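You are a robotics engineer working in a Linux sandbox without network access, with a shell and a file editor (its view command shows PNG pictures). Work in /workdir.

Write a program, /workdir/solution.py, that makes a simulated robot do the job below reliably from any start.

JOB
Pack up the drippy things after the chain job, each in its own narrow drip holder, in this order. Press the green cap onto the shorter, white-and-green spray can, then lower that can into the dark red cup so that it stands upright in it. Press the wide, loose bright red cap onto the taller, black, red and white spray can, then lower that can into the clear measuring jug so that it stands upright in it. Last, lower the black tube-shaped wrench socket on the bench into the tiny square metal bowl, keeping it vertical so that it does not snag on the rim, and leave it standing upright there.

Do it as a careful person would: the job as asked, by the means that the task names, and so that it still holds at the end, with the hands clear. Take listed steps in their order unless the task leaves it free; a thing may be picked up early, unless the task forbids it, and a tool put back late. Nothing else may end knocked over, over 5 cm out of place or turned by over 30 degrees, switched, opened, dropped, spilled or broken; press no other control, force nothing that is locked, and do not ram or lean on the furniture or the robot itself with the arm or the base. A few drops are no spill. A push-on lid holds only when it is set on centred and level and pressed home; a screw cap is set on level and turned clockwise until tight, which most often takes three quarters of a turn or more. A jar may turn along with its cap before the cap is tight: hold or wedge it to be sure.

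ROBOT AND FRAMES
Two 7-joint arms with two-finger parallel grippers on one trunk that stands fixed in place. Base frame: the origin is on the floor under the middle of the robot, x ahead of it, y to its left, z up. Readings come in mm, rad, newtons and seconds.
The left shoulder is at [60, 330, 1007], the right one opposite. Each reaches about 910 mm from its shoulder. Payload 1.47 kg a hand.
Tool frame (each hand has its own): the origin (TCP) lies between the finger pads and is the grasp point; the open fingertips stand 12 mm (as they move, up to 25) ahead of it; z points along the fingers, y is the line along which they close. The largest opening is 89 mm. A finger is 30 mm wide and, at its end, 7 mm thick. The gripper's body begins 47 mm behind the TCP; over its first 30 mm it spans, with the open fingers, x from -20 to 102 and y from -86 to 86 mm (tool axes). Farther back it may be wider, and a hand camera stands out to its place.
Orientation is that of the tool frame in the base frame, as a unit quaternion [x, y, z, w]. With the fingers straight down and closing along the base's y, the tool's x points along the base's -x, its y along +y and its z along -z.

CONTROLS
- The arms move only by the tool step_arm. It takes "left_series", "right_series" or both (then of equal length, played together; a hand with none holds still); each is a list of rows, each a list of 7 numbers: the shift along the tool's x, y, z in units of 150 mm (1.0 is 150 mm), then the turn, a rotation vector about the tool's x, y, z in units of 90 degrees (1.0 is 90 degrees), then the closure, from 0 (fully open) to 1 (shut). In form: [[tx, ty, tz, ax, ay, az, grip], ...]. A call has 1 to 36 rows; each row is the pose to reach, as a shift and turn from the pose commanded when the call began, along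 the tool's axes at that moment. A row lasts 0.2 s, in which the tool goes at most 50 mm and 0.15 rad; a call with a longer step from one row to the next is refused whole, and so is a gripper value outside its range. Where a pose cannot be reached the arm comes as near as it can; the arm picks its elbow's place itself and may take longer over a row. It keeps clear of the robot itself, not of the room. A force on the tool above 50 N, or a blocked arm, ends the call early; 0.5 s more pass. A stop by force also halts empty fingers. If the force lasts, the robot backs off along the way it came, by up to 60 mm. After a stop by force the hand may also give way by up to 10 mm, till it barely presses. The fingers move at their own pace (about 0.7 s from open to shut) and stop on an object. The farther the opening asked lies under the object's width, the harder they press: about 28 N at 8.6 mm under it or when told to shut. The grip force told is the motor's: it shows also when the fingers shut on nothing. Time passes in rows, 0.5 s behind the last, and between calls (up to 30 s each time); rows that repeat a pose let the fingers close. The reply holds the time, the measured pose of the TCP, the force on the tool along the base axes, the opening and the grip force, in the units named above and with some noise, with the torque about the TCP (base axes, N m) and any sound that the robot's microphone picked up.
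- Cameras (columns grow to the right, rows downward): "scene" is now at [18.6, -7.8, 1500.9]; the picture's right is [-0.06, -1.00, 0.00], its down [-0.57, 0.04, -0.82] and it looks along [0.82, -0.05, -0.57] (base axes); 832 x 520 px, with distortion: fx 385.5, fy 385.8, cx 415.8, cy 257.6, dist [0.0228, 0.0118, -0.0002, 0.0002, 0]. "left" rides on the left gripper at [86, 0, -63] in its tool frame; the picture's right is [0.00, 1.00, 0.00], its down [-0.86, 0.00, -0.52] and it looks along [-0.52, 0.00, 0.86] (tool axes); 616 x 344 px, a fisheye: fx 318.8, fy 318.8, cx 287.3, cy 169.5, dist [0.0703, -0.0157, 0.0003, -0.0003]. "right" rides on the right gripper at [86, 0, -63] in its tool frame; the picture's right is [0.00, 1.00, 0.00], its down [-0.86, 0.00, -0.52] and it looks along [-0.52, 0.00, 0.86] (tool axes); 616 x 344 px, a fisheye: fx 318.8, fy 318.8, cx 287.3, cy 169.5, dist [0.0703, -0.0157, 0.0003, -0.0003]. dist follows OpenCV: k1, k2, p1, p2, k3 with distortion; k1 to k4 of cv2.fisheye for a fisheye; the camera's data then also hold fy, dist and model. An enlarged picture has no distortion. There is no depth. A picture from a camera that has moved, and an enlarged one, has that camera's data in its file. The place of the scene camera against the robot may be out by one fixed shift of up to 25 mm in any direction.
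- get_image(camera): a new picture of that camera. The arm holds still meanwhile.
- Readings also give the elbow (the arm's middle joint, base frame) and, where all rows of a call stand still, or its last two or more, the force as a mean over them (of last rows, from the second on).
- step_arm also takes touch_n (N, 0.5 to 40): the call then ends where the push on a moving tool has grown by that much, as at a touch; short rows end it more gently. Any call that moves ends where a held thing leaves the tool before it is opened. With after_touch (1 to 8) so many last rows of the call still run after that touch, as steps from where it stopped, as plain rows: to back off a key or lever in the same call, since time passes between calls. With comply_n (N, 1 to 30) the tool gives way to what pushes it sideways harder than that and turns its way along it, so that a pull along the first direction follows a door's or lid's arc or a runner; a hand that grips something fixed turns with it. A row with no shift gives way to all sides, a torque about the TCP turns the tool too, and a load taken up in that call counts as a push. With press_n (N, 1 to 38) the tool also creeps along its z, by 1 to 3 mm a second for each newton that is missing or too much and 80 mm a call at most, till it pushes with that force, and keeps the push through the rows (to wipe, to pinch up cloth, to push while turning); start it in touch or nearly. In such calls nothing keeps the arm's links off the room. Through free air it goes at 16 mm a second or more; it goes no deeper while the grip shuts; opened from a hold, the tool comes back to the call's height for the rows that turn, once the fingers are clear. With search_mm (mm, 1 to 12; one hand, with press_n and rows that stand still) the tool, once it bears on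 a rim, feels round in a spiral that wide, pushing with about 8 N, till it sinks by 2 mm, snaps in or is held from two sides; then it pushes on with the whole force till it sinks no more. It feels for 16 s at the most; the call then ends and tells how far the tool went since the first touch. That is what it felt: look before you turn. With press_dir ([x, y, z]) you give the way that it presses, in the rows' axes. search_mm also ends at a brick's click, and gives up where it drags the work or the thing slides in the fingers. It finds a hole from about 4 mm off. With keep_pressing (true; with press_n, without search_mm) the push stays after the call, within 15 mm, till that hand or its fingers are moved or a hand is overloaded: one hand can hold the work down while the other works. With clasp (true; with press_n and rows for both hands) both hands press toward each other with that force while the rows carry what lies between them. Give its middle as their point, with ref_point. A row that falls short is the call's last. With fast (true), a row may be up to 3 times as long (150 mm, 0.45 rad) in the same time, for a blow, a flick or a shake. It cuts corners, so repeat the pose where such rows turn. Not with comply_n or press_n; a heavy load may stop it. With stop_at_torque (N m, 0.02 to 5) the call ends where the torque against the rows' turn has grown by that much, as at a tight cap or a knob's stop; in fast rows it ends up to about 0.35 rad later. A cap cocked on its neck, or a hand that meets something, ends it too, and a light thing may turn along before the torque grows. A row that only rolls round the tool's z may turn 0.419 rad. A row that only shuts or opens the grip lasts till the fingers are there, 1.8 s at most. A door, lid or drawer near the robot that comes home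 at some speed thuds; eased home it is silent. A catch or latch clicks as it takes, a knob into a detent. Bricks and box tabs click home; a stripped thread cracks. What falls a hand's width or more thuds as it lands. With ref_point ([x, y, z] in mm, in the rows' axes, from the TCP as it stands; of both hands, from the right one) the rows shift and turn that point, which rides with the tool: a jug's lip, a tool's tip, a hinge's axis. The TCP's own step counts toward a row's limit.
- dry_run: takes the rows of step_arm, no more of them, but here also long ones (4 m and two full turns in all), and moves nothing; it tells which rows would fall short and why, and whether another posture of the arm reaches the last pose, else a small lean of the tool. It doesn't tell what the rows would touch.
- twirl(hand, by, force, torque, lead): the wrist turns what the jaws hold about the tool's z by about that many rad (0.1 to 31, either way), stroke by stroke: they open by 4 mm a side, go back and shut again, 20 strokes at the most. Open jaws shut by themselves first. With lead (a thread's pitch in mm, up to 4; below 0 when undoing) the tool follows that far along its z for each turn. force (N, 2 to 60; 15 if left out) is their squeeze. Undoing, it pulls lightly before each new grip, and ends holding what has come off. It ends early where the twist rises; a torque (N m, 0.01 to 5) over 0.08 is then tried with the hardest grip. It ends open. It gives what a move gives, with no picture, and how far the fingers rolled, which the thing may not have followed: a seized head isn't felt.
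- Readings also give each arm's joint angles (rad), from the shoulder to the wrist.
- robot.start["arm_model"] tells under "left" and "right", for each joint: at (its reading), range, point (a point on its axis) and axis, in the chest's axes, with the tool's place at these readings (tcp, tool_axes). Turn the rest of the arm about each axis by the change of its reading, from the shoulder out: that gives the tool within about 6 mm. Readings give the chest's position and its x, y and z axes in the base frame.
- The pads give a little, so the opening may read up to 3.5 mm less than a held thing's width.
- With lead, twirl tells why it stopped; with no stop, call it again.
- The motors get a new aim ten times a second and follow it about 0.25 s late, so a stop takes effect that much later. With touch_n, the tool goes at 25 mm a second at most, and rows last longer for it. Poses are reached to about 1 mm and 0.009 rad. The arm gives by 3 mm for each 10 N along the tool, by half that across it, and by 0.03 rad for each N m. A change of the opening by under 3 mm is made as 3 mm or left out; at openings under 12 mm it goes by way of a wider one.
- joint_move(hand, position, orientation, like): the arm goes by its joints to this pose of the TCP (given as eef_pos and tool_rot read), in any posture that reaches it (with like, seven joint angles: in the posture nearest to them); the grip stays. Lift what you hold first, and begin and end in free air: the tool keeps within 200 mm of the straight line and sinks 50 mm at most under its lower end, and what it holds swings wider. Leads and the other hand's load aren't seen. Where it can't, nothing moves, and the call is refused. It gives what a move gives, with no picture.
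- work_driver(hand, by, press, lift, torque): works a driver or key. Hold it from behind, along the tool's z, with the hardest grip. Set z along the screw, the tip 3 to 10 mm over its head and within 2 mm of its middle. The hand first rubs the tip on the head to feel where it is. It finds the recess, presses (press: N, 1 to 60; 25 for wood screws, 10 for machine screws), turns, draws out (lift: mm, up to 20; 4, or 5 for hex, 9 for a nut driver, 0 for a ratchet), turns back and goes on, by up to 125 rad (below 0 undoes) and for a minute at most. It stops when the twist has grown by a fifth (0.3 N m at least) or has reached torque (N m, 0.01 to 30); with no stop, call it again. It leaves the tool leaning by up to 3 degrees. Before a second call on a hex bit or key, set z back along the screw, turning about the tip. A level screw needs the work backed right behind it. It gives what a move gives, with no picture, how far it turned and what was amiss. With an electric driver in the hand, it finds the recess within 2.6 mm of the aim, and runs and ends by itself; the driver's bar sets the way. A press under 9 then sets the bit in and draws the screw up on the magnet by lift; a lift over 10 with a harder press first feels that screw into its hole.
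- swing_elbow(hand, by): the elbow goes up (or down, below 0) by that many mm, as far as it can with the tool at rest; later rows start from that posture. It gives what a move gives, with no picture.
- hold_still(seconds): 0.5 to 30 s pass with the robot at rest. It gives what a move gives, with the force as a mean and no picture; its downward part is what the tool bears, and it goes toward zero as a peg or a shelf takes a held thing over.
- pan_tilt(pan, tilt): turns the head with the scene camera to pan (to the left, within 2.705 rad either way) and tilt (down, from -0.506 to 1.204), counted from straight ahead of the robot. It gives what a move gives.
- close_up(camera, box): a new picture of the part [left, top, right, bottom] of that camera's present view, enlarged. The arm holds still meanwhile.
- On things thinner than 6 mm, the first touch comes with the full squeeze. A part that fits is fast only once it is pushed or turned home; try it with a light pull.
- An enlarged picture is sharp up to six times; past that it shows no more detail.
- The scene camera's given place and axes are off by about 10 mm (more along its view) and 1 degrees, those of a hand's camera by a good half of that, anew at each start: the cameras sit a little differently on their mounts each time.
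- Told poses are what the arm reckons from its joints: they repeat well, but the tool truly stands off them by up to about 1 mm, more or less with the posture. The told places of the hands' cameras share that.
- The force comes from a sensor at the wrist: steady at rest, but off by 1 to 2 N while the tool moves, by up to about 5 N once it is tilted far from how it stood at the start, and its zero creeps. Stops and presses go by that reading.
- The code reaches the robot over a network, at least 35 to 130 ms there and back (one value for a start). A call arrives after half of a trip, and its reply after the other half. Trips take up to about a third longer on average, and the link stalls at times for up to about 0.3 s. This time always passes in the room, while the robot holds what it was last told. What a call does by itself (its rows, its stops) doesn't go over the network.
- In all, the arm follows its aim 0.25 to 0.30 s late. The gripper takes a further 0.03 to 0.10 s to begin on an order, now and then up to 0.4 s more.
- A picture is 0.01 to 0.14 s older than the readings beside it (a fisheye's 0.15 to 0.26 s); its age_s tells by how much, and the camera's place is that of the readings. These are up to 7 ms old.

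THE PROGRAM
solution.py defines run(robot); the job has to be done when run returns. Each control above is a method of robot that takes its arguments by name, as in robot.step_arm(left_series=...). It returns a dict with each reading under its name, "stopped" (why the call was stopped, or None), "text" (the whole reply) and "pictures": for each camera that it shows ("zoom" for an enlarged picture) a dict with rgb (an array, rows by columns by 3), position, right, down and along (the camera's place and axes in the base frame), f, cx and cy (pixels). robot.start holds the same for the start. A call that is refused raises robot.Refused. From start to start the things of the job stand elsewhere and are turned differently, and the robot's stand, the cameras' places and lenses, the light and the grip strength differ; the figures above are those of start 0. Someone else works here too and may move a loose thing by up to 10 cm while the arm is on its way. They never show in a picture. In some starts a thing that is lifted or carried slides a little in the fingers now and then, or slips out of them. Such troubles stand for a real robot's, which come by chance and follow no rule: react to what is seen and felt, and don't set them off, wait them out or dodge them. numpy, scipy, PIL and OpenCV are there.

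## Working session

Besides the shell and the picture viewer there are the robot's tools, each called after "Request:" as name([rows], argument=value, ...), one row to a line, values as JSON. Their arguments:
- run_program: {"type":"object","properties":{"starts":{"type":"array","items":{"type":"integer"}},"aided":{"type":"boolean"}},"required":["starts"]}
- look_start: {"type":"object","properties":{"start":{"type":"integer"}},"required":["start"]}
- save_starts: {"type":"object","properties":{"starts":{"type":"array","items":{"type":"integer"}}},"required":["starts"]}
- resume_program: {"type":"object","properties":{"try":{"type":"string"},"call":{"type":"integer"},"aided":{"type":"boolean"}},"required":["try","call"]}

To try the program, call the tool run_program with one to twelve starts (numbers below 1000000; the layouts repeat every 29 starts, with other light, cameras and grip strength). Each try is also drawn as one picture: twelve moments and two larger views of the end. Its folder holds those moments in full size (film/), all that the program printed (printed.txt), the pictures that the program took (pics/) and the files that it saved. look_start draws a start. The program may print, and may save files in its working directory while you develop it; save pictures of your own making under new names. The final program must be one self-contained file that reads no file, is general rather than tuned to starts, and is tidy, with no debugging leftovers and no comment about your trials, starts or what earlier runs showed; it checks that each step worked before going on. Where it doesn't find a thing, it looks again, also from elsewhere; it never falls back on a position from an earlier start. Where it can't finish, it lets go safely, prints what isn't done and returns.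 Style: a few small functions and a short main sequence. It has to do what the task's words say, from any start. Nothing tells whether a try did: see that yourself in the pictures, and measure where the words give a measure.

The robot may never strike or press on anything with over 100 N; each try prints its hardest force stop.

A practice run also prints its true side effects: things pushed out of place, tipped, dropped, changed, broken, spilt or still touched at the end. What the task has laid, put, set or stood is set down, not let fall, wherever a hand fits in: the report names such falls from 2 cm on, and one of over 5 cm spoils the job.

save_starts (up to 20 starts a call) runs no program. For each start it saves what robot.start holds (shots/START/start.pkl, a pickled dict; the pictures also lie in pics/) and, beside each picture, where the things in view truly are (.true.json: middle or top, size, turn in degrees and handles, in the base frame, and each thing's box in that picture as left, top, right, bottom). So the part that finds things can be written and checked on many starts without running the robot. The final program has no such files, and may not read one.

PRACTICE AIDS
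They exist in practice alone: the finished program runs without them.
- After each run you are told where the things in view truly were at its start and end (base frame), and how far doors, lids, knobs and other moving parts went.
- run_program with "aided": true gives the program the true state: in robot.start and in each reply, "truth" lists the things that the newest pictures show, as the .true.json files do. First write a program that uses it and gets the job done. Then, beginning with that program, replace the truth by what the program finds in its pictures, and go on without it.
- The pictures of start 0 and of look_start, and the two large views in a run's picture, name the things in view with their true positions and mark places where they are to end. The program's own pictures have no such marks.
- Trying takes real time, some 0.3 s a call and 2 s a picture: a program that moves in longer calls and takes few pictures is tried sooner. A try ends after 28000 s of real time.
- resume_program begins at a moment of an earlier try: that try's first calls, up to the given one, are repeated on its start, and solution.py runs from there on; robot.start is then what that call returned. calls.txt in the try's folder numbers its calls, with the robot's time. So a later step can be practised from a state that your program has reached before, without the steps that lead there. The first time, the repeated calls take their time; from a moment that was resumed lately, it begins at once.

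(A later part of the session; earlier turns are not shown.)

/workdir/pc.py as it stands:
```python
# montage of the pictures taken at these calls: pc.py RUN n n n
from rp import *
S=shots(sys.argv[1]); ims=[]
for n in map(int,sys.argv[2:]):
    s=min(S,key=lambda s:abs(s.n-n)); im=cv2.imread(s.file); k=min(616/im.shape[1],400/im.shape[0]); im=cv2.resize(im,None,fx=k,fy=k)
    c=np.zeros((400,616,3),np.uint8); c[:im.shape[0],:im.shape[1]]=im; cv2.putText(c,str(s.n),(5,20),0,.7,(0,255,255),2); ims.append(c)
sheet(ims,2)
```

```bash
cd /workdir && for s in 5 103 116 205 212 215 216 218 220; do echo == $s; sed -n '/plan short can/,$p' runs/033_start$s/log.txt | grep -E "TROUBLE|(plan|seat|hold) short|step_arm|NOPLAN|NOSEAT" | cut -c1-135 | sed 's/the force on the tool changed by as much as was asked; the/touch/' | head -9; done
```

```text
== 5
[77] plan short can [646.3, 152.8, 917.4] left lean 83.0 yaw 40.0
[93] hold short can [0.15, 0.17, 0.17, 0.15] grip [-0.8, -0.3, 96.9] tilt 0.2 err [-0.6, -1.2, 0.7] truetilt 0
[94] seat short can [688.5, 41.7, 824.0] up 1.0 lean 83.2 yaw -10.0
[98] hold short can [0.2, 0.21, 0.2, 0.2] grip [-0.7, 0.0, 97.7] tilt 0.7 err [-0.3, -0.6, 1.1] truetilt 1
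[102] hold short can [0.22, 0.22, 0.21, 0.18] grip [-0.6, 0.2, 98.1] tilt 0.4 err [-0.1, -1.3, 1.1] truetilt 0
[105] step_arm t 154.0 left [688.8, 41.7, 923.1] F [0.7, 0.7, -0.5] gap 65.2   the force on the tool changed by as much as was asked; t
== 103
[78] plan short can [528.3, 234.4, 917.4] left lean 83.0 yaw -50.0
[93] hold short can [0.18, 0.18, 0.17, 0.15] grip [-1.2, 1.6, 97.3] tilt 0.1 err [-0.7, 0.5, 0.4] truetilt 0
[94] seat short can [812.4, 97.9, 824.0] up 1.0 lean 82.6 yaw -50.0
[98] hold short can [0.17, 0.17, 0.17, 0.13] grip [-1.3, 1.8, 97.4] tilt 0.2 err [-0.3, 0.7, 0.3] truetilt 0
[102] hold short can [0.22, 0.23, 0.21, 0.18] grip [-1.2, 1.6, 97.4] tilt 0.2 err [-0.9, -0.1, 0.3] truetilt 0
[105] step_arm t 153.8 left [811.1, 99.1, 921.5] F [0.7, 0.7, 0.1] gap 65.6   the force on the tool changed by as much as was asked; th
== 116
[80] plan short can [647.0, 154.9, 917.4] left lean 83.0 yaw 20.0
[95] hold short can [0.1, 0.15, 0.15, 0.14] grip [-1.1, -0.6, 98.1] tilt 0.2 err [0.4, -0.3, -0.3] truetilt 0
[96] seat short can [795.9, 75.0, 824.0] up 1.0 lean 83.1 yaw 10.0
[100] hold short can [0.14, 0.16, 0.16, 0.16] grip [-1.1, -0.9, 98.3] tilt 0.4 err [-0.6, -0.2, 0.0] truetilt 0
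[104] hold short can [0.09, 0.16, 0.16, 0.14] grip [-2.7, -1.4, 98.1] tilt 3.9 err [0.5, 0.2, -0.7] truetilt 0
[109] step_arm t 157.2 left [793.3, 74.3, 923.3] F [0.8, -1.2, 4.4] gap 65.3   the force on the tool changed by as much as was asked; t
== 205
[77] plan short can [673.5, 142.4, 917.4] left lean 83.0 yaw -40.0
[92] hold short can [0.15, 0.17, 0.17, 0.17] grip [-0.4, 0.8, 98.2] tilt 0.1 err [-0.6, -0.0, -0.5] truetilt 0
[93] seat short can [836.4, 89.4, 824.0] up 1.0 lean 82.9 yaw -30.0
[97] hold short can [0.13, 0.15, 0.15, 0.08] grip [-0.6, 1.3, 98.5] tilt 0.4 err [-1.0, -0.3, -1.1] truetilt 0
[101] hold short can [0.18, 0.18, 0.18, 0.13] grip [-0.6, 1.4, 98.6] tilt 0.2 err [-0.9, -0.3, -1.0] truetilt 0
[104] step_arm t 155.8 left [835.7, 89.5, 927.6] F [0.0, -1.4, -0.7] gap 64.7   the force on the tool changed by as much as was asked; 
== 212
[77] plan short can [624.7, 215.7, 917.4] left lean 83.0 yaw 10.0
[93] hold short can [0.09, 0.13, 0.11, 0.11] grip [-1.0, -0.3, 97.4] tilt 0.2 err [-1.0, 0.2, 0.2] truetilt 0
[94] seat short can [768.0, 91.5, 824.0] up 1.0 lean 83.1 yaw -30.0
[98] hold short can [-0.04, 0.18, 0.17, 0.16] grip [-3.0, -0.4, 151.7] tilt 0.7 err [-2.0, -0.0, 0.4] truetilt 1
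[102] hold short can [0.18, 0.19, 0.18, 0.17] grip [-3.0, -0.4, 151.5] tilt 0.4 err [-2.5, 1.1, 0.7] truetilt 1
[105] step_arm t 154.8 left [765.6, 92.9, 976.3] F [-2.7, 0.6, -0.7] gap 64.9   the force on the tool changed by as much as was asked; 
== 215
[77] plan short can [531.2, 276.8, 917.4] right lean 83.0 yaw 30.0
[92] hold short can [0.2, 0.21, 0.2, 0.19] grip [-1.0, -0.4, 97.3] tilt 0.1 err [0.1, -0.1, 0.6] truetilt 0
[93] seat short can [672.2, 98.0, 824.0] up 1.0 lean 82.7 yaw 10.0
[97] hold short can [0.2, 0.19, 0.19, 0.19] grip [-1.0, -0.4, 97.2] tilt 0.1 err [0.0, -0.4, 0.2] truetilt 0
[101] hold short can [0.22, 0.23, 0.2, 0.19] grip [-1.0, -0.3, 97.1] tilt 0.1 err [0.9, -0.4, 0.3] truetilt 0
[104] step_arm t 165.3 right [671.4, 98.2, 921.5] F [1.9, -0.5, -2.2] gap 65.2   the force on the tool changed by as much as was asked;
== 216
[77] plan short can [585.1, 433.8, 917.4] left lean 83.0 yaw -10.0
[92] hold short can [0.15, 0.2, 0.19, 0.17] grip [-1.1, 0.6, 97.8] tilt 0.3 err [1.1, 0.0, 0.5] truetilt 0
[93] seat short can [781.9, 108.1, 824.0] up 1.0 lean 83.3 yaw -50.0
[97] hold short can [0.16, 0.19, 0.17, 0.17] grip [-1.3, 0.9, 97.4] tilt 0.2 err [0.9, -0.6, 0.8] truetilt 0
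[101] hold short can [0.19, 0.21, 0.2, 0.15] grip [-1.2, 1.0, 97.4] tilt 0.2 err [0.9, -0.6, 1.0] truetilt 0
[105] step_arm t 153.2 left [781.5, 109.3, 922.1] F [0.0, -0.1, 2.8] gap 65.7   the force on the tool changed by as much as was asked; 
== 218
[94] plan short can [498.8, 257.8, 917.4] right lean 83.0 yaw 30.0
[110] hold short can [-0.04, 0.14, 0.13, 0.12] grip [0.3, 0.2, 118.9] tilt 4.2 err [1.3, 0.6, 3.4] truetilt 0
[111] seat short can [783.4, 11.3, 824.0] up 1.0 lean 79.0 yaw 10.0
[115] hold short can [0.06, 0.1, 0.1, 0.09] grip [0.3, 0.2, 118.9] tilt 0.2 err [2.0, 0.4, 2.7] truetilt 4
[119] hold short can [0.1, 0.17, 0.16, 0.14] grip [-0.9, 0.0, 120.0] tilt 4.4 err [0.5, -0.7, 1.8] truetilt 4
[122] step_arm t 185.0 right [783.0, 12.4, 945.4] F [-1.7, 0.1, 0.7] gap 65.2   the force on the tool changed by as much as was asked; 
== 220
[78] plan short can [676.9, 305.1, 917.4] left lean 83.0 yaw -30.0
[93] hold short can [0.18, 0.18, 0.17, 0.17] grip [-0.1, 0.2, 97.0] tilt 0.1 err [0.3, -0.4, 0.4] truetilt 0
[94] seat short can [800.5, 142.9, 824.0] up 1.0 lean 83.3 yaw -70.0
[98] hold short can [0.21, 0.23, 0.23, 0.22] grip [-0.3, 0.5, 97.2] tilt 0.1 err [0.3, -0.3, 0.5] truetilt 0
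[102] hold short can [0.19, 0.19, 0.19, 0.17] grip [-0.3, 0.7, 97.2] tilt 0.0 err [-0.2, -0.4, 0.3] truetilt 0
[105] step_arm t 158.8 left [800.7, 143.9, 921.0] F [-0.7, 1.0, -2.2] gap 65.5   the force on the tool changed by as much as was asked;
```

```bash
cd /workdir && echo "holds with true tilt 2..30 in non-harness runs:"; for r in 015 019 025 027 028 030 033; do grep -H " hold " runs/${r}_*/log.txt | grep -E "truetilt ([2-9]|[12][0-9])( |$)" | cut -c6-150; done | head -20; echo "estimated tilt>2.5:"; for r in 025 027 028 030 033; do grep -H " hold " runs/${r}_*/log.txt | grep -E " tilt (2\.[5-9]|[3-9]\.[0-9]) " | cut -c6-150; done | head; cat rp.py; python3 pc.py 033_start116 99 100 103 104
```

```text
holds with true tilt 2..30 in non-harness runs:
015_start10/log.txt:[55] hold green cap [0.29, 0.3, 0.29, 0.29] grip [-1.8, 2.6, 28.0] tilt 0.4 err [-0.2, -1.0, 1.0] truetilt 2
015_start13/log.txt:[243] hold socket [0.1, 0.11, 0.11, 0.11] grip [-4.8, -1.5, 57.3] tilt 0.2 err [-6.0, 2.0, -5.3] truetilt 2
015_start13/log.txt:[247] hold socket [0.09, 0.11, 0.1, 0.09] grip [-4.8, -1.5, 57.3] tilt 0.2 err [-5.4, 1.4, -4.9] truetilt 2
015_start13/log.txt:[258] hold socket [0.1, 0.13, 0.1, 0.1] grip [-5.2, -1.7, 57.5] tilt 1.8 err [-5.9, 1.8, -4.9] truetilt 2
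015_start13/log.txt:[262] hold socket [0.11, 0.12, 0.11, 0.11] grip [-5.2, -1.7, 57.5] tilt 0.3 err [-5.9, 1.6, -5.1] truetilt 4
015_start13/log.txt:[303] hold socket [0.11, 0.12, 0.12, 0.11] grip [-5.2, -1.7, 57.5] tilt 0.5 err [-5.8, 1.9, -6.3] truetilt 2
015_start13/log.txt:[307] hold socket [0.08, 0.11, 0.11, 0.1] grip [-5.2, -1.7, 57.5] tilt 0.3 err [-5.2, 1.7, -6.3] truetilt 2
015_start13/log.txt:[318] hold socket [0.1, 0.13, 0.13, 0.13] grip [-8.5, -3.6, 63.3] tilt 3.4 err [-4.7, 1.1, -12.7] truetilt 2
015_start13/log.txt:[322] hold socket [0.14, 0.15, 0.15, 0.14] grip [-9.1, -3.4, 67.2] tilt 0.5 err [-4.2, 1.0, -17.6] truetilt 5
019_start25/log.txt:[154] hold red cap [0.18, 0.18, 0.17, 0.05] grip [-0.9, 0.6, 30.4] tilt 0.4 err [0.2, -0.5, -0.1] truetilt 2
025_start21/log.txt:[100] hold short can [0.18, 0.21, 0.2, 0.19] grip [-0.6, 0.1, 149.3] tilt 0.3 err [-3.9, -0.7, 4.2] truetilt 2
027_start108/log.txt:[233] hold socket [0.1, 0.18, 0.16, 0.09] grip [-2.3, 1.9, 52.6] tilt 2.0 err [-3.4, -1.9, 3.0] truetilt 3
028_start108/log.txt:[142] hold red cap [0.19, 0.2, 0.2, 0.19] grip [5.8, -0.4, 27.2] tilt 0.1 err [-0.9, -0.1, 0.5] truetilt 2
028_start116/log.txt:[329] hold socket [0.24, 0.24, 0.23, 0.2] grip [-2.7, 1.0, 52.7] tilt 0.5 err [0.5, 0.1, 0.1] truetilt 2
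028_start121/log.txt:[62] hold green cap [0.06, 0.06, 0.06, 0.04] grip [-0.3, 0.8, 27.9] tilt 0.1 err [-3.9, -1.1, 2.6] truetilt 2
030_start3/log.txt:[154] hold short can [0.05, 0.19, 0.19, 0.18] grip [0.8, 0.1, 155.8] tilt 2.7 err [-0.6, 0.7, 0.7] truetilt 3
030_start7/log.txt:[101] hold short can [0.05, 0.16, 0.15, 0.14] grip [0.6, 0.4, 150.4] tilt 0.7 err [-4.0, -0.0, 5.4] truetilt 3
030_start7/log.txt:[105] hold short can [0.15, 0.16, 0.15, 0.15] grip [1.3, 0.4, 151.0] tilt 0.3 err [-3.6, -0.2, 4.5] truetilt 2
033_start215/log.txt:[58] hold green cap [0.24, 0.26, 0.26, 0.25] grip [-0.1, 0.0, 28.7] tilt 0.5 err [0.6, -0.7, -1.0] truetilt 2
033_start215/log.txt:[62] hold green cap [0.21, 0.21, 0.21, 0.16] grip [0.3, 0.1, 28.3] tilt 0.4 err [0.2, -1.3, 0.1] truetilt 2
estimated tilt>2.5:
028_start108/log.txt:[138] hold red cap [0.12, 0.23, 0.21, 0.13] grip [5.7, -0.2, 27.2] tilt 3.0 err [-1.0, -0.9, 0.1] truetilt 1
030_start3/log.txt:[154] hold short can [0.05, 0.19, 0.19, 0.18] grip [0.8, 0.1, 155.8] tilt 2.7 err [-0.6, 0.7, 0.7] truetilt 3
033_start116/log.txt:[104] hold short can [0.09, 0.16, 0.16, 0.14] grip [-2.7, -1.4, 98.1] tilt 3.9 err [0.5, 0.2, -0.7] truetilt 0
033_start218/log.txt:[110] hold short can [-0.04, 0.14, 0.13, 0.12] grip [0.3, 0.2, 118.9] tilt 4.2 err [1.3, 0.6, 3.4] truetilt 0
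033_start218/log.txt:[119] hold short can [0.1, 0.17, 0.16, 0.14] grip [-0.9, 0.0, 120.0] tilt 4.4 err [0.5, -0.7, 1.8] truetilt 4
"""offline replay helpers"""
import pickle,glob,os,sys,time
exec(''.join(open(f).read() for f in sorted(glob.glob('/workdir/src/*.py'))))
np.set_printoptions(precision=2,suppress=True,linewidth=200)
TN = {'short can': 'chain lube can', 'tall can': 'spray can', 'cup': 'dark red parts cup', 'jug': 'measuring jug', 'socket': 'extra-large impact socket', 'bowl': 'float bowl', 'green cap': 'lid46', 'red cap': 'lid51'}
class Shot: pass
def shots(d):
    """every picture of a run: .view (uncalibrated, robot masked), .state, .truth, .n"""
    d='/workdir/runs/'+d
    st,rec=pickle.load(open(d+'/rec.pkl','rb'))
    files=[f for f in sorted(glob.glob(d+'/pics/*.png'),key=lambda f:int(os.path.basename(f).split('_')[0])) if not os.path.basename(f).startswith('000')]
    class R:
        start=st; Refused=KeyError
    r=R(); rig=Rig(r); truth={}; out=[]
    for i,(n,k,o) in enumerate(rec,1):
        for t in o.get('truth',[]):
            truth[t['name']+(str(int(t['size'][2])) if t['name']=='lid' else '')]=t
        if n in('get_image','close_up'):
            s=Shot(); s.n=i; s.camera=k['camera']; s.zoom=n=='close_up'; s.file=files.pop(0); s.data=next(iter(o['pictures'].values()))
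            s.state=dict(rig.state); s.truth={a:truth[b] for a,b in TN.items() if b in truth}; out.append(s)
        else: rig.state.update(o)
    return out
def view_of(s,mounts={},wood={}):
    class R:
        start=s.state; Refused=KeyError
        def get_image(self,camera): return {'pictures':{camera:dict(s.data,rgb=cv2.imread(s.file)[...,::-1])}}
    rig=Rig(R()); rig.mounts,rig.wood=mounts,wood
    return rig.picture(s.camera)
def rig_of(s):
    class R: start=s.state
    return Rig(R())
def calib(d,S=None):
    f=f'/workdir/runs/{d}/cal.pkl'
    if not os.path.exists(f):
        S=S or shots(d); V=[view_of(s) for s in S[1:12]]; M=calibrate(V)
        for v in V: v.pose=v.pose@M[v.camera]
        pickle.dump((M,{c:wood_colour([v for v in V if v.camera==c]) for c in M}),open(f,'wb'))
    return pickle.load(open(f,'rb'))
def true_pose(t,name):
    y=np.radians(t['yaw']); c=np.array(t['centre'],float)
    if name=='jug': c-=14.5*np.array([np.cos(y),np.sin(y),0])
    c[2]-=t['size'][2]/2
    if abs(c[2]-BENCH)<1: c[2]=BENCH
    return pose(c,y*UP)
def draw(view,things,k=2,crop=True):
    im=cv2.resize(np.ascontiguousarray(view.data['rgb'][...,::-1]),None,fx=k,fy=k,interpolation=cv2.INTER_CUBIC)
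    P=[]
    for th in things:
        p,_=outline(th,view.eye); px=(view.project(p)+.5)*k-.5; P.append(px)
        for q,f in zip(px,view.read(view.image,view.project(p)[None])[1][0]): cv2.circle(im,(int(round(q[0])),int(round(q[1]))),1,(0,255,255) if f else (255,0,0),-1)
    if crop:
        P=np.vstack(P); c=(P.min(0)+P.max(0))/2; h=max(P.max(0)-P.min(0))/2+15*k
        im=cv2.warpAffine(im,np.array([[200/h,0,200-c[0]*200/h],[0,200/h,200-c[1]*200/h]]),(400,400),flags=cv2.INTER_AREA)
    return im
def sheet(ims,n=3,name='m'):
    ims=ims+[ims[0]*0]*(-len(ims)%n)
    cv2.imwrite(f'/workdir/my/{name}.png',np.vstack([np.hstack(ims[i:i+n]) for i in range(0,len(ims),n)]))
```

View /workdir/my/m.png

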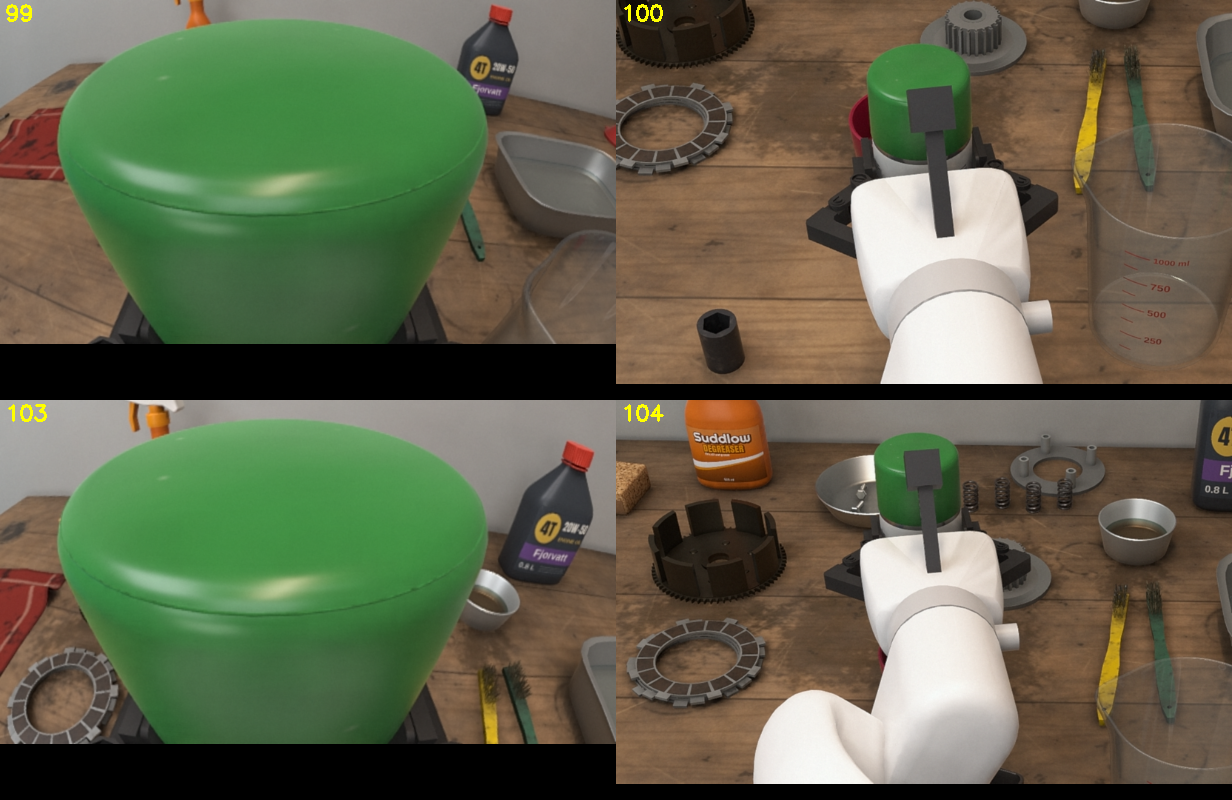

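```bash
cd /workdir; ls; cat build.sh; wc -l src/*; cat src/a_head.py src/b_things.py src/c_vision.py
```

```text
__pycache__
build.sh
cal.py
dev.py
ds.py
dv.py
ed.py
es.py
exp_head.py
fk.py
harness.py
harness2.py
harness3.py
hs.sh
ik.py
ik2.py
jh.py
jq.py
lib0.py
mont.py
mp.py
my
pc.py
pics
pre.py
rp.py
runs
s.txt
sc0.pkl
sc1.pkl
shots
show.py
sm.py
small.pkl
solution.py
src
srcA
src_v1
src_v2
src_v3
src_v4
src_v5
start0
t1.py
t10.py
t11.py
t2.py
t20.py
t21.py
t22.py
t3.py
t30.py
t31.py
t32.py
t33.py
t34.py
t35.py
t36.py
t37.py
t38.py
t39.py
t40.py
t41.py
t42.py
t5.py
t6.py
t7.py
t8.py
t9.py
t_find.py
t_rank.py
tab.py
tr.py
v1.py
v2.py
v3.py
v4.py
#!/bin/bash
cd /workdir; cat src/*.py > solution.py; [ "$1" = final ] || cat dev.py >> solution.py; python3 -m py_compile solution.py && wc -l solution.py
   87 src/a_head.py
  133 src/b_things.py
  216 src/c_vision.py
  163 src/d_robot.py
  167 src/e_find.py
  237 src/f_plan.py
  300 src/g_skills.py
 1303 total
"""Cap two spray cans, then stand them and a wrench socket in their drip holders.

Lengths are in mm, forces in N. A pose is a 4 x 4 matrix in the base frame; a thing's
own frame has its origin in the middle of its foot and z along its axis.
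"""
import copy
import itertools
from dataclasses import dataclass, replace

import cv2
import numpy as np
from scipy import ndimage, signal
from scipy.optimize import least_squares
from scipy.spatial.transform import Rotation

BENCH = 820.0                      # height of the bench top
AREA = (400, 1000, -700, 700)      # x and y range in which things are looked for
UP = np.array([0.0, 0.0, 1.0])
SIDES = {"left": 1, "right": -1}


class Trouble(Exception):
    """A step did not go as expected."""


# ---------------------------------------------------------------- poses

def pose(position=(0, 0, 0), rotvec=(0, 0, 0)):
    matrix = np.eye(4)
    matrix[:3, :3] = cv2.Rodrigues(np.array(rotvec, float))[0]
    matrix[:3, 3] = position
    return matrix


def apply(matrix, points):
    return np.asarray(points) @ matrix[:3, :3].T + matrix[:3, 3]


def headed(position, yaw):
    return pose(position, np.radians(yaw) * UP)


def raised(matrix, height):
    return pose(height * UP) @ matrix


def swung(matrix, point, turn):
    return pose(point, turn) @ pose(-point) @ matrix


def apart(here, there):
    """The level distance between two points."""
    return np.linalg.norm((here - there)[:2])


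def rotvec(matrix):
    return Rotation.from_matrix(matrix[:3, :3]).as_rotvec()


def tool_pose(position, yaw, lean):
    """Fingers down, leaning by `lean` degrees toward the heading `yaw`, camera on top."""
    matrix = pose(position)
    matrix[:3, :3] = Rotation.from_euler("ZYX", [yaw, -lean, 180], degrees=True).as_matrix()
    return matrix


def blend(start, goal, share):
    between = start @ pose(rotvec=share * rotvec(np.linalg.inv(start) @ goal))
    between[:3, 3] = start[:3, 3] + share * (goal - start)[:3, 3]
    return between


def distance(start, goal):
    """How far (mm) and by what turn (rad) two poses lie apart."""
    return np.linalg.norm((goal - start)[:3, 3]), np.linalg.norm(rotvec(np.linalg.inv(start) @ goal))


def stepped(corners, step):
    """Poses on the straight lines from the first corner through the others, at most `step` apart."""
    poses = []
    for start, goal in zip(corners, corners[1:]):
        shift, turn = distance(start, goal)
        count = int(max(shift / step, turn / 0.12)) + 1
        poses += [blend(start, goal, (i + 1) / count) for i in range(count)]
    return poses


# ---------------------------------------------------------------- the things

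# In the job's order: what is to stand on what, and how high over that one's foot.
SEATS = {"green cap": ("short can", 130), "short can": ("cup", 4),
         "red cap": ("tall can", 147.5), "tall can": ("jug", 3), "socket": ("bowl", 3)}


@dataclass(eq=False)
class Thing:
    name: str
    profile: list           # (height, radius, whether an edge shows there), from the foot up
    colour: str             # how it stands out from the wood ...
    cue: tuple              # ... within this (height, radius)
    grip: float = 0.0       # how high over its foot the fingertips end when it is held
    turns: tuple = (0,)     # turns about its axis that look different
    pose: np.ndarray = None
    missing: bool = True
    parts: tuple = ()       # of a capped can: the can and the cap

    @property
    def height(self):
        return max(ring[0] for ring in self.profile)

    @property
    def radius(self):
        return max(ring[1] for ring in self.profile)

    @property
    def foot(self):
        return self.pose[:3, 3]

    @property
    def middle(self):
        return apply(self.pose, self.height / 2 * UP)

    @property
    def top(self):
        return apply(self.pose, self.height * UP)

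    @property
    def is_cap(self):
        return self.name.endswith("cap")

    @property
    def upright(self):
        return self.pose[2, 2] > 0.95


def can_profile(seam):
    return [(0, 31, 0), (4.5, 31.9, 1), (seam - 3.6, 31.9, 1), (seam + 0.2, 30.6, 0), (seam + 10, 25, 0),
            (seam + 18, 16.1, 1), (seam + 18.5, 13, 1), (seam + 18.5, 8.5, 0), (seam + 29.3, 8.1, 1)]


def cap_profile(height):
    return [(0, 31, 1), (0, 32.7, 1), (height - 4.2, 31.6, 0), (height - 2, 30.7, 0), (height, 27.5, 0)]


def make_things():
    things = [
        Thing("tall can", can_profile(148.5), "grey", (158, 26), grip=148),
        Thing("short can", can_profile(130.5), "grey", (140, 26), grip=125),
        Thing("green cap", cap_profile(45.6), "green", (30, 33), grip=4.5),
        Thing("red cap", cap_profile(51), "red", (33, 33), grip=4.5),
        Thing("cup", [(0.5, 40.5, 1), (44.5, 45.2, 1), (44.5, 42.3, 1)], "crimson", (30, 44)),
        Thing("socket", [(0, 7, 1), (0, 13.8, 1), (39.8, 14, 1), (39.8, 8.9, 1)], "black", (24, 14), grip=23,
              turns=(0, 20, 40)),
        Thing("bowl", [(1, 19, 1), (23.3, 19.7, 1), (23.5, 17.5, 1)], "dull", (15, 23), turns=(0, 30, 60)),
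        Thing("jug", [(2, 49, 1), (145, 59, 1)], "clear", (145, 59), turns=range(0, 360, 8)),
    ]
    return {thing.name: thing for thing in things}


def capped(can, cap, seam):
    profile = can.profile[:3] + [(seam + z, radius, edge) for z, radius, edge in cap.profile[1:]]
    return replace(can, profile=profile, colour=cap.colour, cue=(seam + cap.cue[0], cap.cue[1]), parts=(can, cap))


def lying(thing):
    """The pose of a thing that lies on its side over the origin, with its top toward x."""
    return pose(thing.radius * UP, (0, np.pi / 2, 0)) @ pose(-thing.height / 2 * UP)


def mesh(thing):
    """Rings of surface points from the middle of the foot to that of the top, and which are edges."""
    corners = [(thing.profile[0][0], 0.1, 0), *thing.profile, (thing.profile[-1][0], 0.1, 0)]
    rings = []
    for low, high in zip(corners, corners[1:]):
        steps = int(abs(high[0] - low[0]) // 4) + 1
        rings += [(*np.add(low[:2], np.subtract(high[:2], low[:2]) * i / steps), low[2] and not i)
                  for i in range(steps)]
    z, radius, edge = np.array(rings + corners[-1:], float).T[..., None]
    angle = np.linspace(0, 2 * np.pi, 48, endpoint=False)
    if thing.name == "bowl":
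        radius = radius / np.linalg.norm([np.cos(angle), np.sin(angle)], 8, axis=0)
    if thing.name == "socket":
        radius = radius / np.cos((angle % (np.pi / 3) - np.pi / 6) * (radius < 12) * (z > 0))
    if thing.name == "jug":
        radius = radius * (1 + 0.23 * np.exp(-((angle - np.pi) / 0.3) ** 2) * (z / thing.height) ** 8)
    points = np.dstack([radius * np.cos(angle), radius * np.sin(angle), z + 0 * angle])
    return apply(thing.pose, points), edge > 0


def posts(thing):
    """Upright cylinders (x, y, radius, top) that enclose a thing."""
    parts = [(0, 0, z, thing.radius) for z in np.linspace(0, thing.height, 7)]
    parts += {"jug": [(72, 0, 0, 15), (90, 0, 0, 15), (-55, 0, 0, 20)], "bowl": [(0, 0, 0, 26)]}.get(thing.name, [])
    parts, top = np.array(parts), mesh(thing)[0][..., 2].max()
    return np.c_[apply(thing.pose, parts[:, :3])[:, :2], parts[:, 3], np.full(len(parts), top)]


def outline(thing, eye):
    """Points and directions of the edges that a thing shows to a camera at `eye`."""
    points, edge = mesh(thing)
    around, along = np.roll(points, -1, 1) - points, np.diff(points, axis=0)
    normal = np.cross(around[1:] + around[:-1], along)
    front = np.sum(normal * (eye - points[1:] - around[1:] / 2), 2) > 0
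    below, above = front[:-1], front[1:]
    rim = edge[1:-1] & (below | above | (thing.colour == "clear")) | (below != above)
    side = front != np.roll(front, 1, 1)
    edges = [((points + around / 2)[1:-1][rim], around[1:-1][rim]), ((points[:-1] + along / 2)[side], along[side])]
    if thing.name == "jug":
        edges += handle_outline(thing, eye)
    return map(np.vstack, zip(*edges))


def handle_outline(jug, eye):
    spine = np.vstack([np.linspace((62, 0, 133), (86, 0, 133), 14), np.linspace((96, 0, 116), (94, 0, 35), 26)])
    ways = np.repeat([(1, 0, 0), (0, 0, -1)], (14, 26), 0)
    across = np.cross(ways, apply(np.linalg.inv(jug.pose), eye) - spine) * (6.5, 10.5, 6.5)
    across *= (6.5, 10.5, 6.5) / np.linalg.norm(across, axis=1, keepdims=True)
    return [(apply(jug.pose, spine + sign * across), ways @ jug.pose[:3, :3].T) for sign in (1, -1)]


# ---------------------------------------------------------------- seeing

class View:
    """A picture with its camera's pose, and a mask of what the robot hides in it."""

    def __init__(self, camera, picture):
        self.camera, self.data, self.wood, self.blurs = camera, picture, None, {}
        self.hidden_below = 0.0
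        self.image = np.log(picture["rgb"].astype(np.float32) + 8)
        self.free = np.ones(self.image.shape[:2], np.float32)
        self.pose = pose(picture["position"])
        self.pose[:3, :3] = np.transpose([picture["right"], picture["down"], picture["along"]])

    @property
    def eye(self):
        return self.pose[:3, 3]

    def project(self, points):
        local = (points - self.eye) @ self.pose[:3, :3]
        depth, off = local[..., 2], np.hypot(local[..., 0], local[..., 1]) + 1e-9
        if self.data.get("model") == "fisheye":
            ray, terms = np.arctan2(off, depth), self.data["dist"]
        else:
            ray, terms = off / np.maximum(depth, 1), self.data.get("dist", [])[:2]
        ray = ray * np.polyval([*terms[::-1], 1], np.minimum(ray ** 2, 3))
        focal = self.data["f"], self.data.get("fy", self.data["f"])
        return local[..., :2] * (ray / off)[..., None] * focal + (self.data["cx"], self.data["cy"])

    def scale(self, points):
        """Pixels per mm at these points."""
        return self.data["f"] / np.linalg.norm(points - self.eye, axis=-1)

    def blurred(self, pixels):
        pixels = max(0.7, round(pixels * 4) / 4)
        if pixels not in self.blurs:
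            self.blurs = {pixels: cv2.GaussianBlur(self.image, (0, 0), pixels)}
        return self.blurs[pixels]

    def covered(self, bodies):
        """A copy with all that lies behind these convex sets of points masked."""
        view = copy.copy(self)
        view.free = self.free.copy()
        for points in bodies:
            points = points[(points - self.eye) @ self.pose[:3, 2] > 25]
            if len(points):
                cv2.fillConvexPoly(view.free, cv2.convexHull(self.project(points).astype(np.int32)), 0)
        return view

    def read(self, image, pixels):
        """Values of an image at a 2-d array of pixels, and whether each is in plain sight."""
        pixels = np.clip(pixels, -9, 9000).astype(np.float32)
        return (cv2.remap(image, pixels, None, cv2.INTER_LINEAR, borderMode=cv2.BORDER_REPLICATE),
                cv2.remap(self.free, pixels, None, cv2.INTER_NEAREST) > 0)


def level_grid(height, step):
    x, y = np.mgrid[AREA[0]:AREA[1]:step, AREA[2]:AREA[3]:step]
    return np.dstack([x, y, np.full(x.shape, BENCH + height)])


def tint(image):
    """Redness, yellowness and brightness of a log image."""
    return np.dstack([image[..., 0] - image[..., 1], image[..., 1] - image[..., 2], image.max(2)])


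def grain_marks(view):
    """Features of the wood grain: their places on the bench, and their descriptors."""
    flat, seen = view.read(view.image, view.project(level_grid(0, 1)))
    colour = tint(cv2.GaussianBlur(flat, (0, 0), 2))
    wood = seen & (colour[..., :2].min(2) > 0.07) & (colour[..., 2] > 4)
    grain = cv2.GaussianBlur(flat.mean(2), (0, 0), 1.2) - cv2.GaussianBlur(flat.mean(2), (0, 0), 8)
    marks, descriptors = cv2.SIFT_create(1200, contrastThreshold=0.02, edgeThreshold=8).detectAndCompute(
        np.clip(128 + 900 * grain, 0, 255).astype(np.uint8), cv2.erode(np.uint8(wood), np.ones((15, 15))))
    return np.reshape([(AREA[0] + m.pt[1], AREA[2] + m.pt[0], BENCH) for m in marks], (-1, 3)), descriptors


def calibrate(views):
    """How each camera truly sits on its mount, found by making the wood grain agree between views."""
    marks, pairs, places = [grain_marks(view) for view in views], [], []
    for (i, (here, mine)), (j, (there, theirs)) in itertools.combinations(enumerate(marks), 2):
        if min(len(here), len(there)) > 1 and {views[i].camera, views[j].camera} != {"scene"}:
            near = np.uint8(np.abs(here[:, None] - there).max(2) < 70)
            for found in cv2.BFMatcher().knnMatch(mine, theirs, 2, near):
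                if len(found) == 2 and found[0].distance < min(250, 0.65 * found[1].distance):
                    pairs.append((i, j))
                    places.append((here[found[0].queryIdx], there[found[0].trainIdx]))
    if len(pairs) < 200:
        raise Trouble("the cameras could not be calibrated")
    cameras, pairs = [*SIDES, "scene"], np.array(pairs)
    told = np.array([view.pose for view in views])[pairs]
    rays = np.einsum("nkij,nki->nkj", told[..., :3, :3], places - told[..., :3, 3])

    def mounts(x):
        return {camera: pose(row[:3], row[3:] / 1000) for camera, row in zip(cameras, x.reshape(3, 6))}

    def misses(x):
        mount = mounts(x)
        true = np.array([view.pose @ mount[view.camera] for view in views])[pairs]
        way, eye = np.einsum("nkij,nkj->nki", true[..., :3, :3], rays), true[..., :3, 3]
        hit = eye[..., :2] + way[..., :2] * (BENCH - eye[..., 2:]) / way[..., 2:]
        return np.r_[np.ravel(hit[:, 0] - hit[:, 1]), x / 10]

    x = np.zeros(18)
    for slack in (10, 3, 1):
        x = least_squares(misses, x, loss="cauchy", f_scale=slack, ftol=1e-5).x
    return mounts(x)


def edge_strength(view, thing, offsets):
    """Along a thing's outline: the points, how much of its length each shows, how edgy the picture is at
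    offsets (mm) across them, and by how many mm across they move for a shift along each base axis."""
    points, ways = outline(thing, view.eye)
    if not len(points):
        return [np.empty((0, width), np.float32) for width in (3, 1, len(offsets), 3)]
    pixels, scale = view.project(points), view.scale(points)[:, None]
    across = (view.project(points + ways / np.linalg.norm(ways, axis=1, keepdims=True)) - pixels) @ [[0, 1], [-1, 0]]
    shown = np.linalg.norm(across, axis=1, keepdims=True) / scale + 1e-9
    across /= shown
    strips, seen = view.read(view.blurred(0.4 * scale.mean()), pixels[:, None] + offsets[:, None] * across[:, None])
    seen = seen[:, np.abs(offsets) < 3].all(1) & (points[:, 2] > view.hidden_below)
    slope = np.linalg.norm(np.gradient(strips[seen], offsets[1] - offsets[0], axis=1), axis=2)
    floor = 0.03 if thing.colour == "clear" else 0.08
    strength = (slope / (ndimage.maximum_filter1d(slope, 13, axis=1) + floor)) ** 2
    moves = np.stack([np.sum((view.project(points + step) - pixels) * across, 1) for step in np.eye(3)], 1)
    return points[seen], np.minimum(shown[seen], 1), strength, (moves / scale ** 2)[seen]


def fit(thing, start, views, freedoms, reach=4.0):
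    """From a start pose, move a thing till its outline lies on the pictures' edges.
    Tell how much better than by chance it does (None where it is hidden), and the pose.

    Each freedom is a likely (shift, turn about the thing's middle) in base axes."""
    thing, freedoms = replace(thing, pose=start), np.array(freedoms)
    offsets = np.arange(-14, 14.1, 0.25, np.float32)
    for blurs in (np.geomspace(reach, 1.2, 20), np.geomspace(1.2, 0.5, 20)):
        points, shown, strength, moves = map(np.vstack, zip(*[edge_strength(view, thing, offsets) for view in views]))
        if shown.sum() < 30:
            return None, start
        strength *= shown / shown.mean()
        gains = np.hstack([moves, np.cross(points - thing.middle, moves)]) @ freedoms.T
        amount = np.zeros(len(freedoms))
        for blur in blurs.tolist():
            gaps = offsets - np.float32(gains @ amount)[:, None]
            weights = strength * np.exp(-0.5 * (gaps / blur) ** 2) * (5 / blur / len(points))
            stiffness = gains.T * weights.sum(1) @ gains + np.eye(len(amount))
            amount += 1.7 * np.linalg.solve(stiffness, gains.T @ (weights * gaps).sum(1) - amount)
        shift, turn = np.split(amount @ freedoms, 2)
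        thing.pose = pose(thing.middle + shift, turn) @ pose(-thing.middle) @ thing.pose
    contrast = strength[np.abs(gaps) < 0.7].mean() - strength[np.abs(gaps) > 2].mean()
    return float(contrast - 0.8 / np.sqrt(shown.sum())), thing.pose


def best_fits(thing, starts, views, freedoms):
    """The (score, pose) that each start leads to, the best first."""
    fits = [fit(thing, start, views, freedoms) for start in starts]
    return sorted([found for found in fits if found[0]], key=lambda found: -found[0]) + [(0, None)]


def colour_evidence(view, colour):
    """How much each pixel has the named colour (0 to 1), judged against that of the wood."""
    red, yellow, bright = (tint(cv2.GaussianBlur(view.image, (0, 0), 1)) - view.wood).transpose(2, 0, 1)
    dull = np.minimum(-red - yellow - 0.14, 0.15 - np.abs(red + 0.12))
    margin = {"green": -red - 0.3,
              "red": np.minimum(red / 3 - 0.25, yellow + 0.22),
              "crimson": np.minimum(red - 0.2, -yellow - 0.2),
              "grey": np.minimum(-red - yellow - 0.25, 0.15 - np.abs(red + 0.2)),
              "black": np.minimum(dull, -bright / 3 - 0.17),
              "dull": dull}[colour]
    return np.clip(0.5 + 8 * margin, 0, 1).astype(np.float32)


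def level_evidence(view, thing, grid):
    """On a level grid: the thing's colour or, for a clear thing, the edges' directions, doubled."""
    if thing.colour != "clear":
        return view.read(colour_evidence(view, thing.colour), view.project(grid))
    flat, seen = view.read(cv2.GaussianBlur(view.image.mean(2), (0, 0), 1), view.project(grid))
    slope = ndimage.sobel(flat, 0) + 1j * ndimage.sobel(flat, 1)
    return slope ** 2 / (np.abs(slope) ** 2 + 0.1 ** 2), seen


def likely_places(thing, views):
    """Places on the bench where the thing's cue shows in all views, the likeliest first."""
    (height, radius), step = thing.cue, 2 if thing.colour == "clear" else 3
    grid = level_grid(height, step)
    total, weight = 0, 0.3
    for view in views:
        evidence, seen = level_evidence(view, thing, grid)
        trust = seen * (2 if view.camera == "scene" else 1)
        total, weight = total + trust * evidence, weight + trust
    evidence = total / weight
    x, y = step * np.mgrid[-32:33, -32:33]
    beyond = np.hypot(x, y) - radius
    if thing.colour == "clear":
        kernel = (np.abs(beyond) < 3) * np.exp(-2j * np.arctan2(y, x)) / np.sum(np.abs(beyond) < 3)
    else:
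        inside, outside = beyond < 0, (beyond > 3) & (beyond < 15)
        kernel, evidence = inside / inside.sum() - outside / outside.sum(), evidence ** 1.6
    match = signal.fftconvolve(evidence, kernel, "same").real
    peaks = np.argwhere((match == ndimage.maximum_filter(match, 11)) & (match > 0.1))
    return [grid[i, j] - height * UP for i, j in sorted(peaks, key=lambda peak: -match[tuple(peak)])]


def wood_colour(views):
    samples = [view.read(tint(view.image), view.project(level_grid(0, 10)[5:35])) for view in views]
    return np.median(np.vstack([colours[seen] for colours, seen in samples]), 0)


def bare_room(views, front):
    """On a level grid of 5 mm: how far each place lies from all that is not bare wood behind x = `front`."""
    grid, sightings = level_grid(0, 5), 0
    for view in views:
        colour, seen = view.read(tint(view.blurred(1.5)) - view.wood, view.project(grid))
        sightings += seen & (np.abs(colour) < (0.09, 0.11, 0.9)).all(2)
    return 5 * ndimage.distance_transform_edt((ndimage.median_filter(sightings, 3) > 1) & (grid[..., 0] > front))
```

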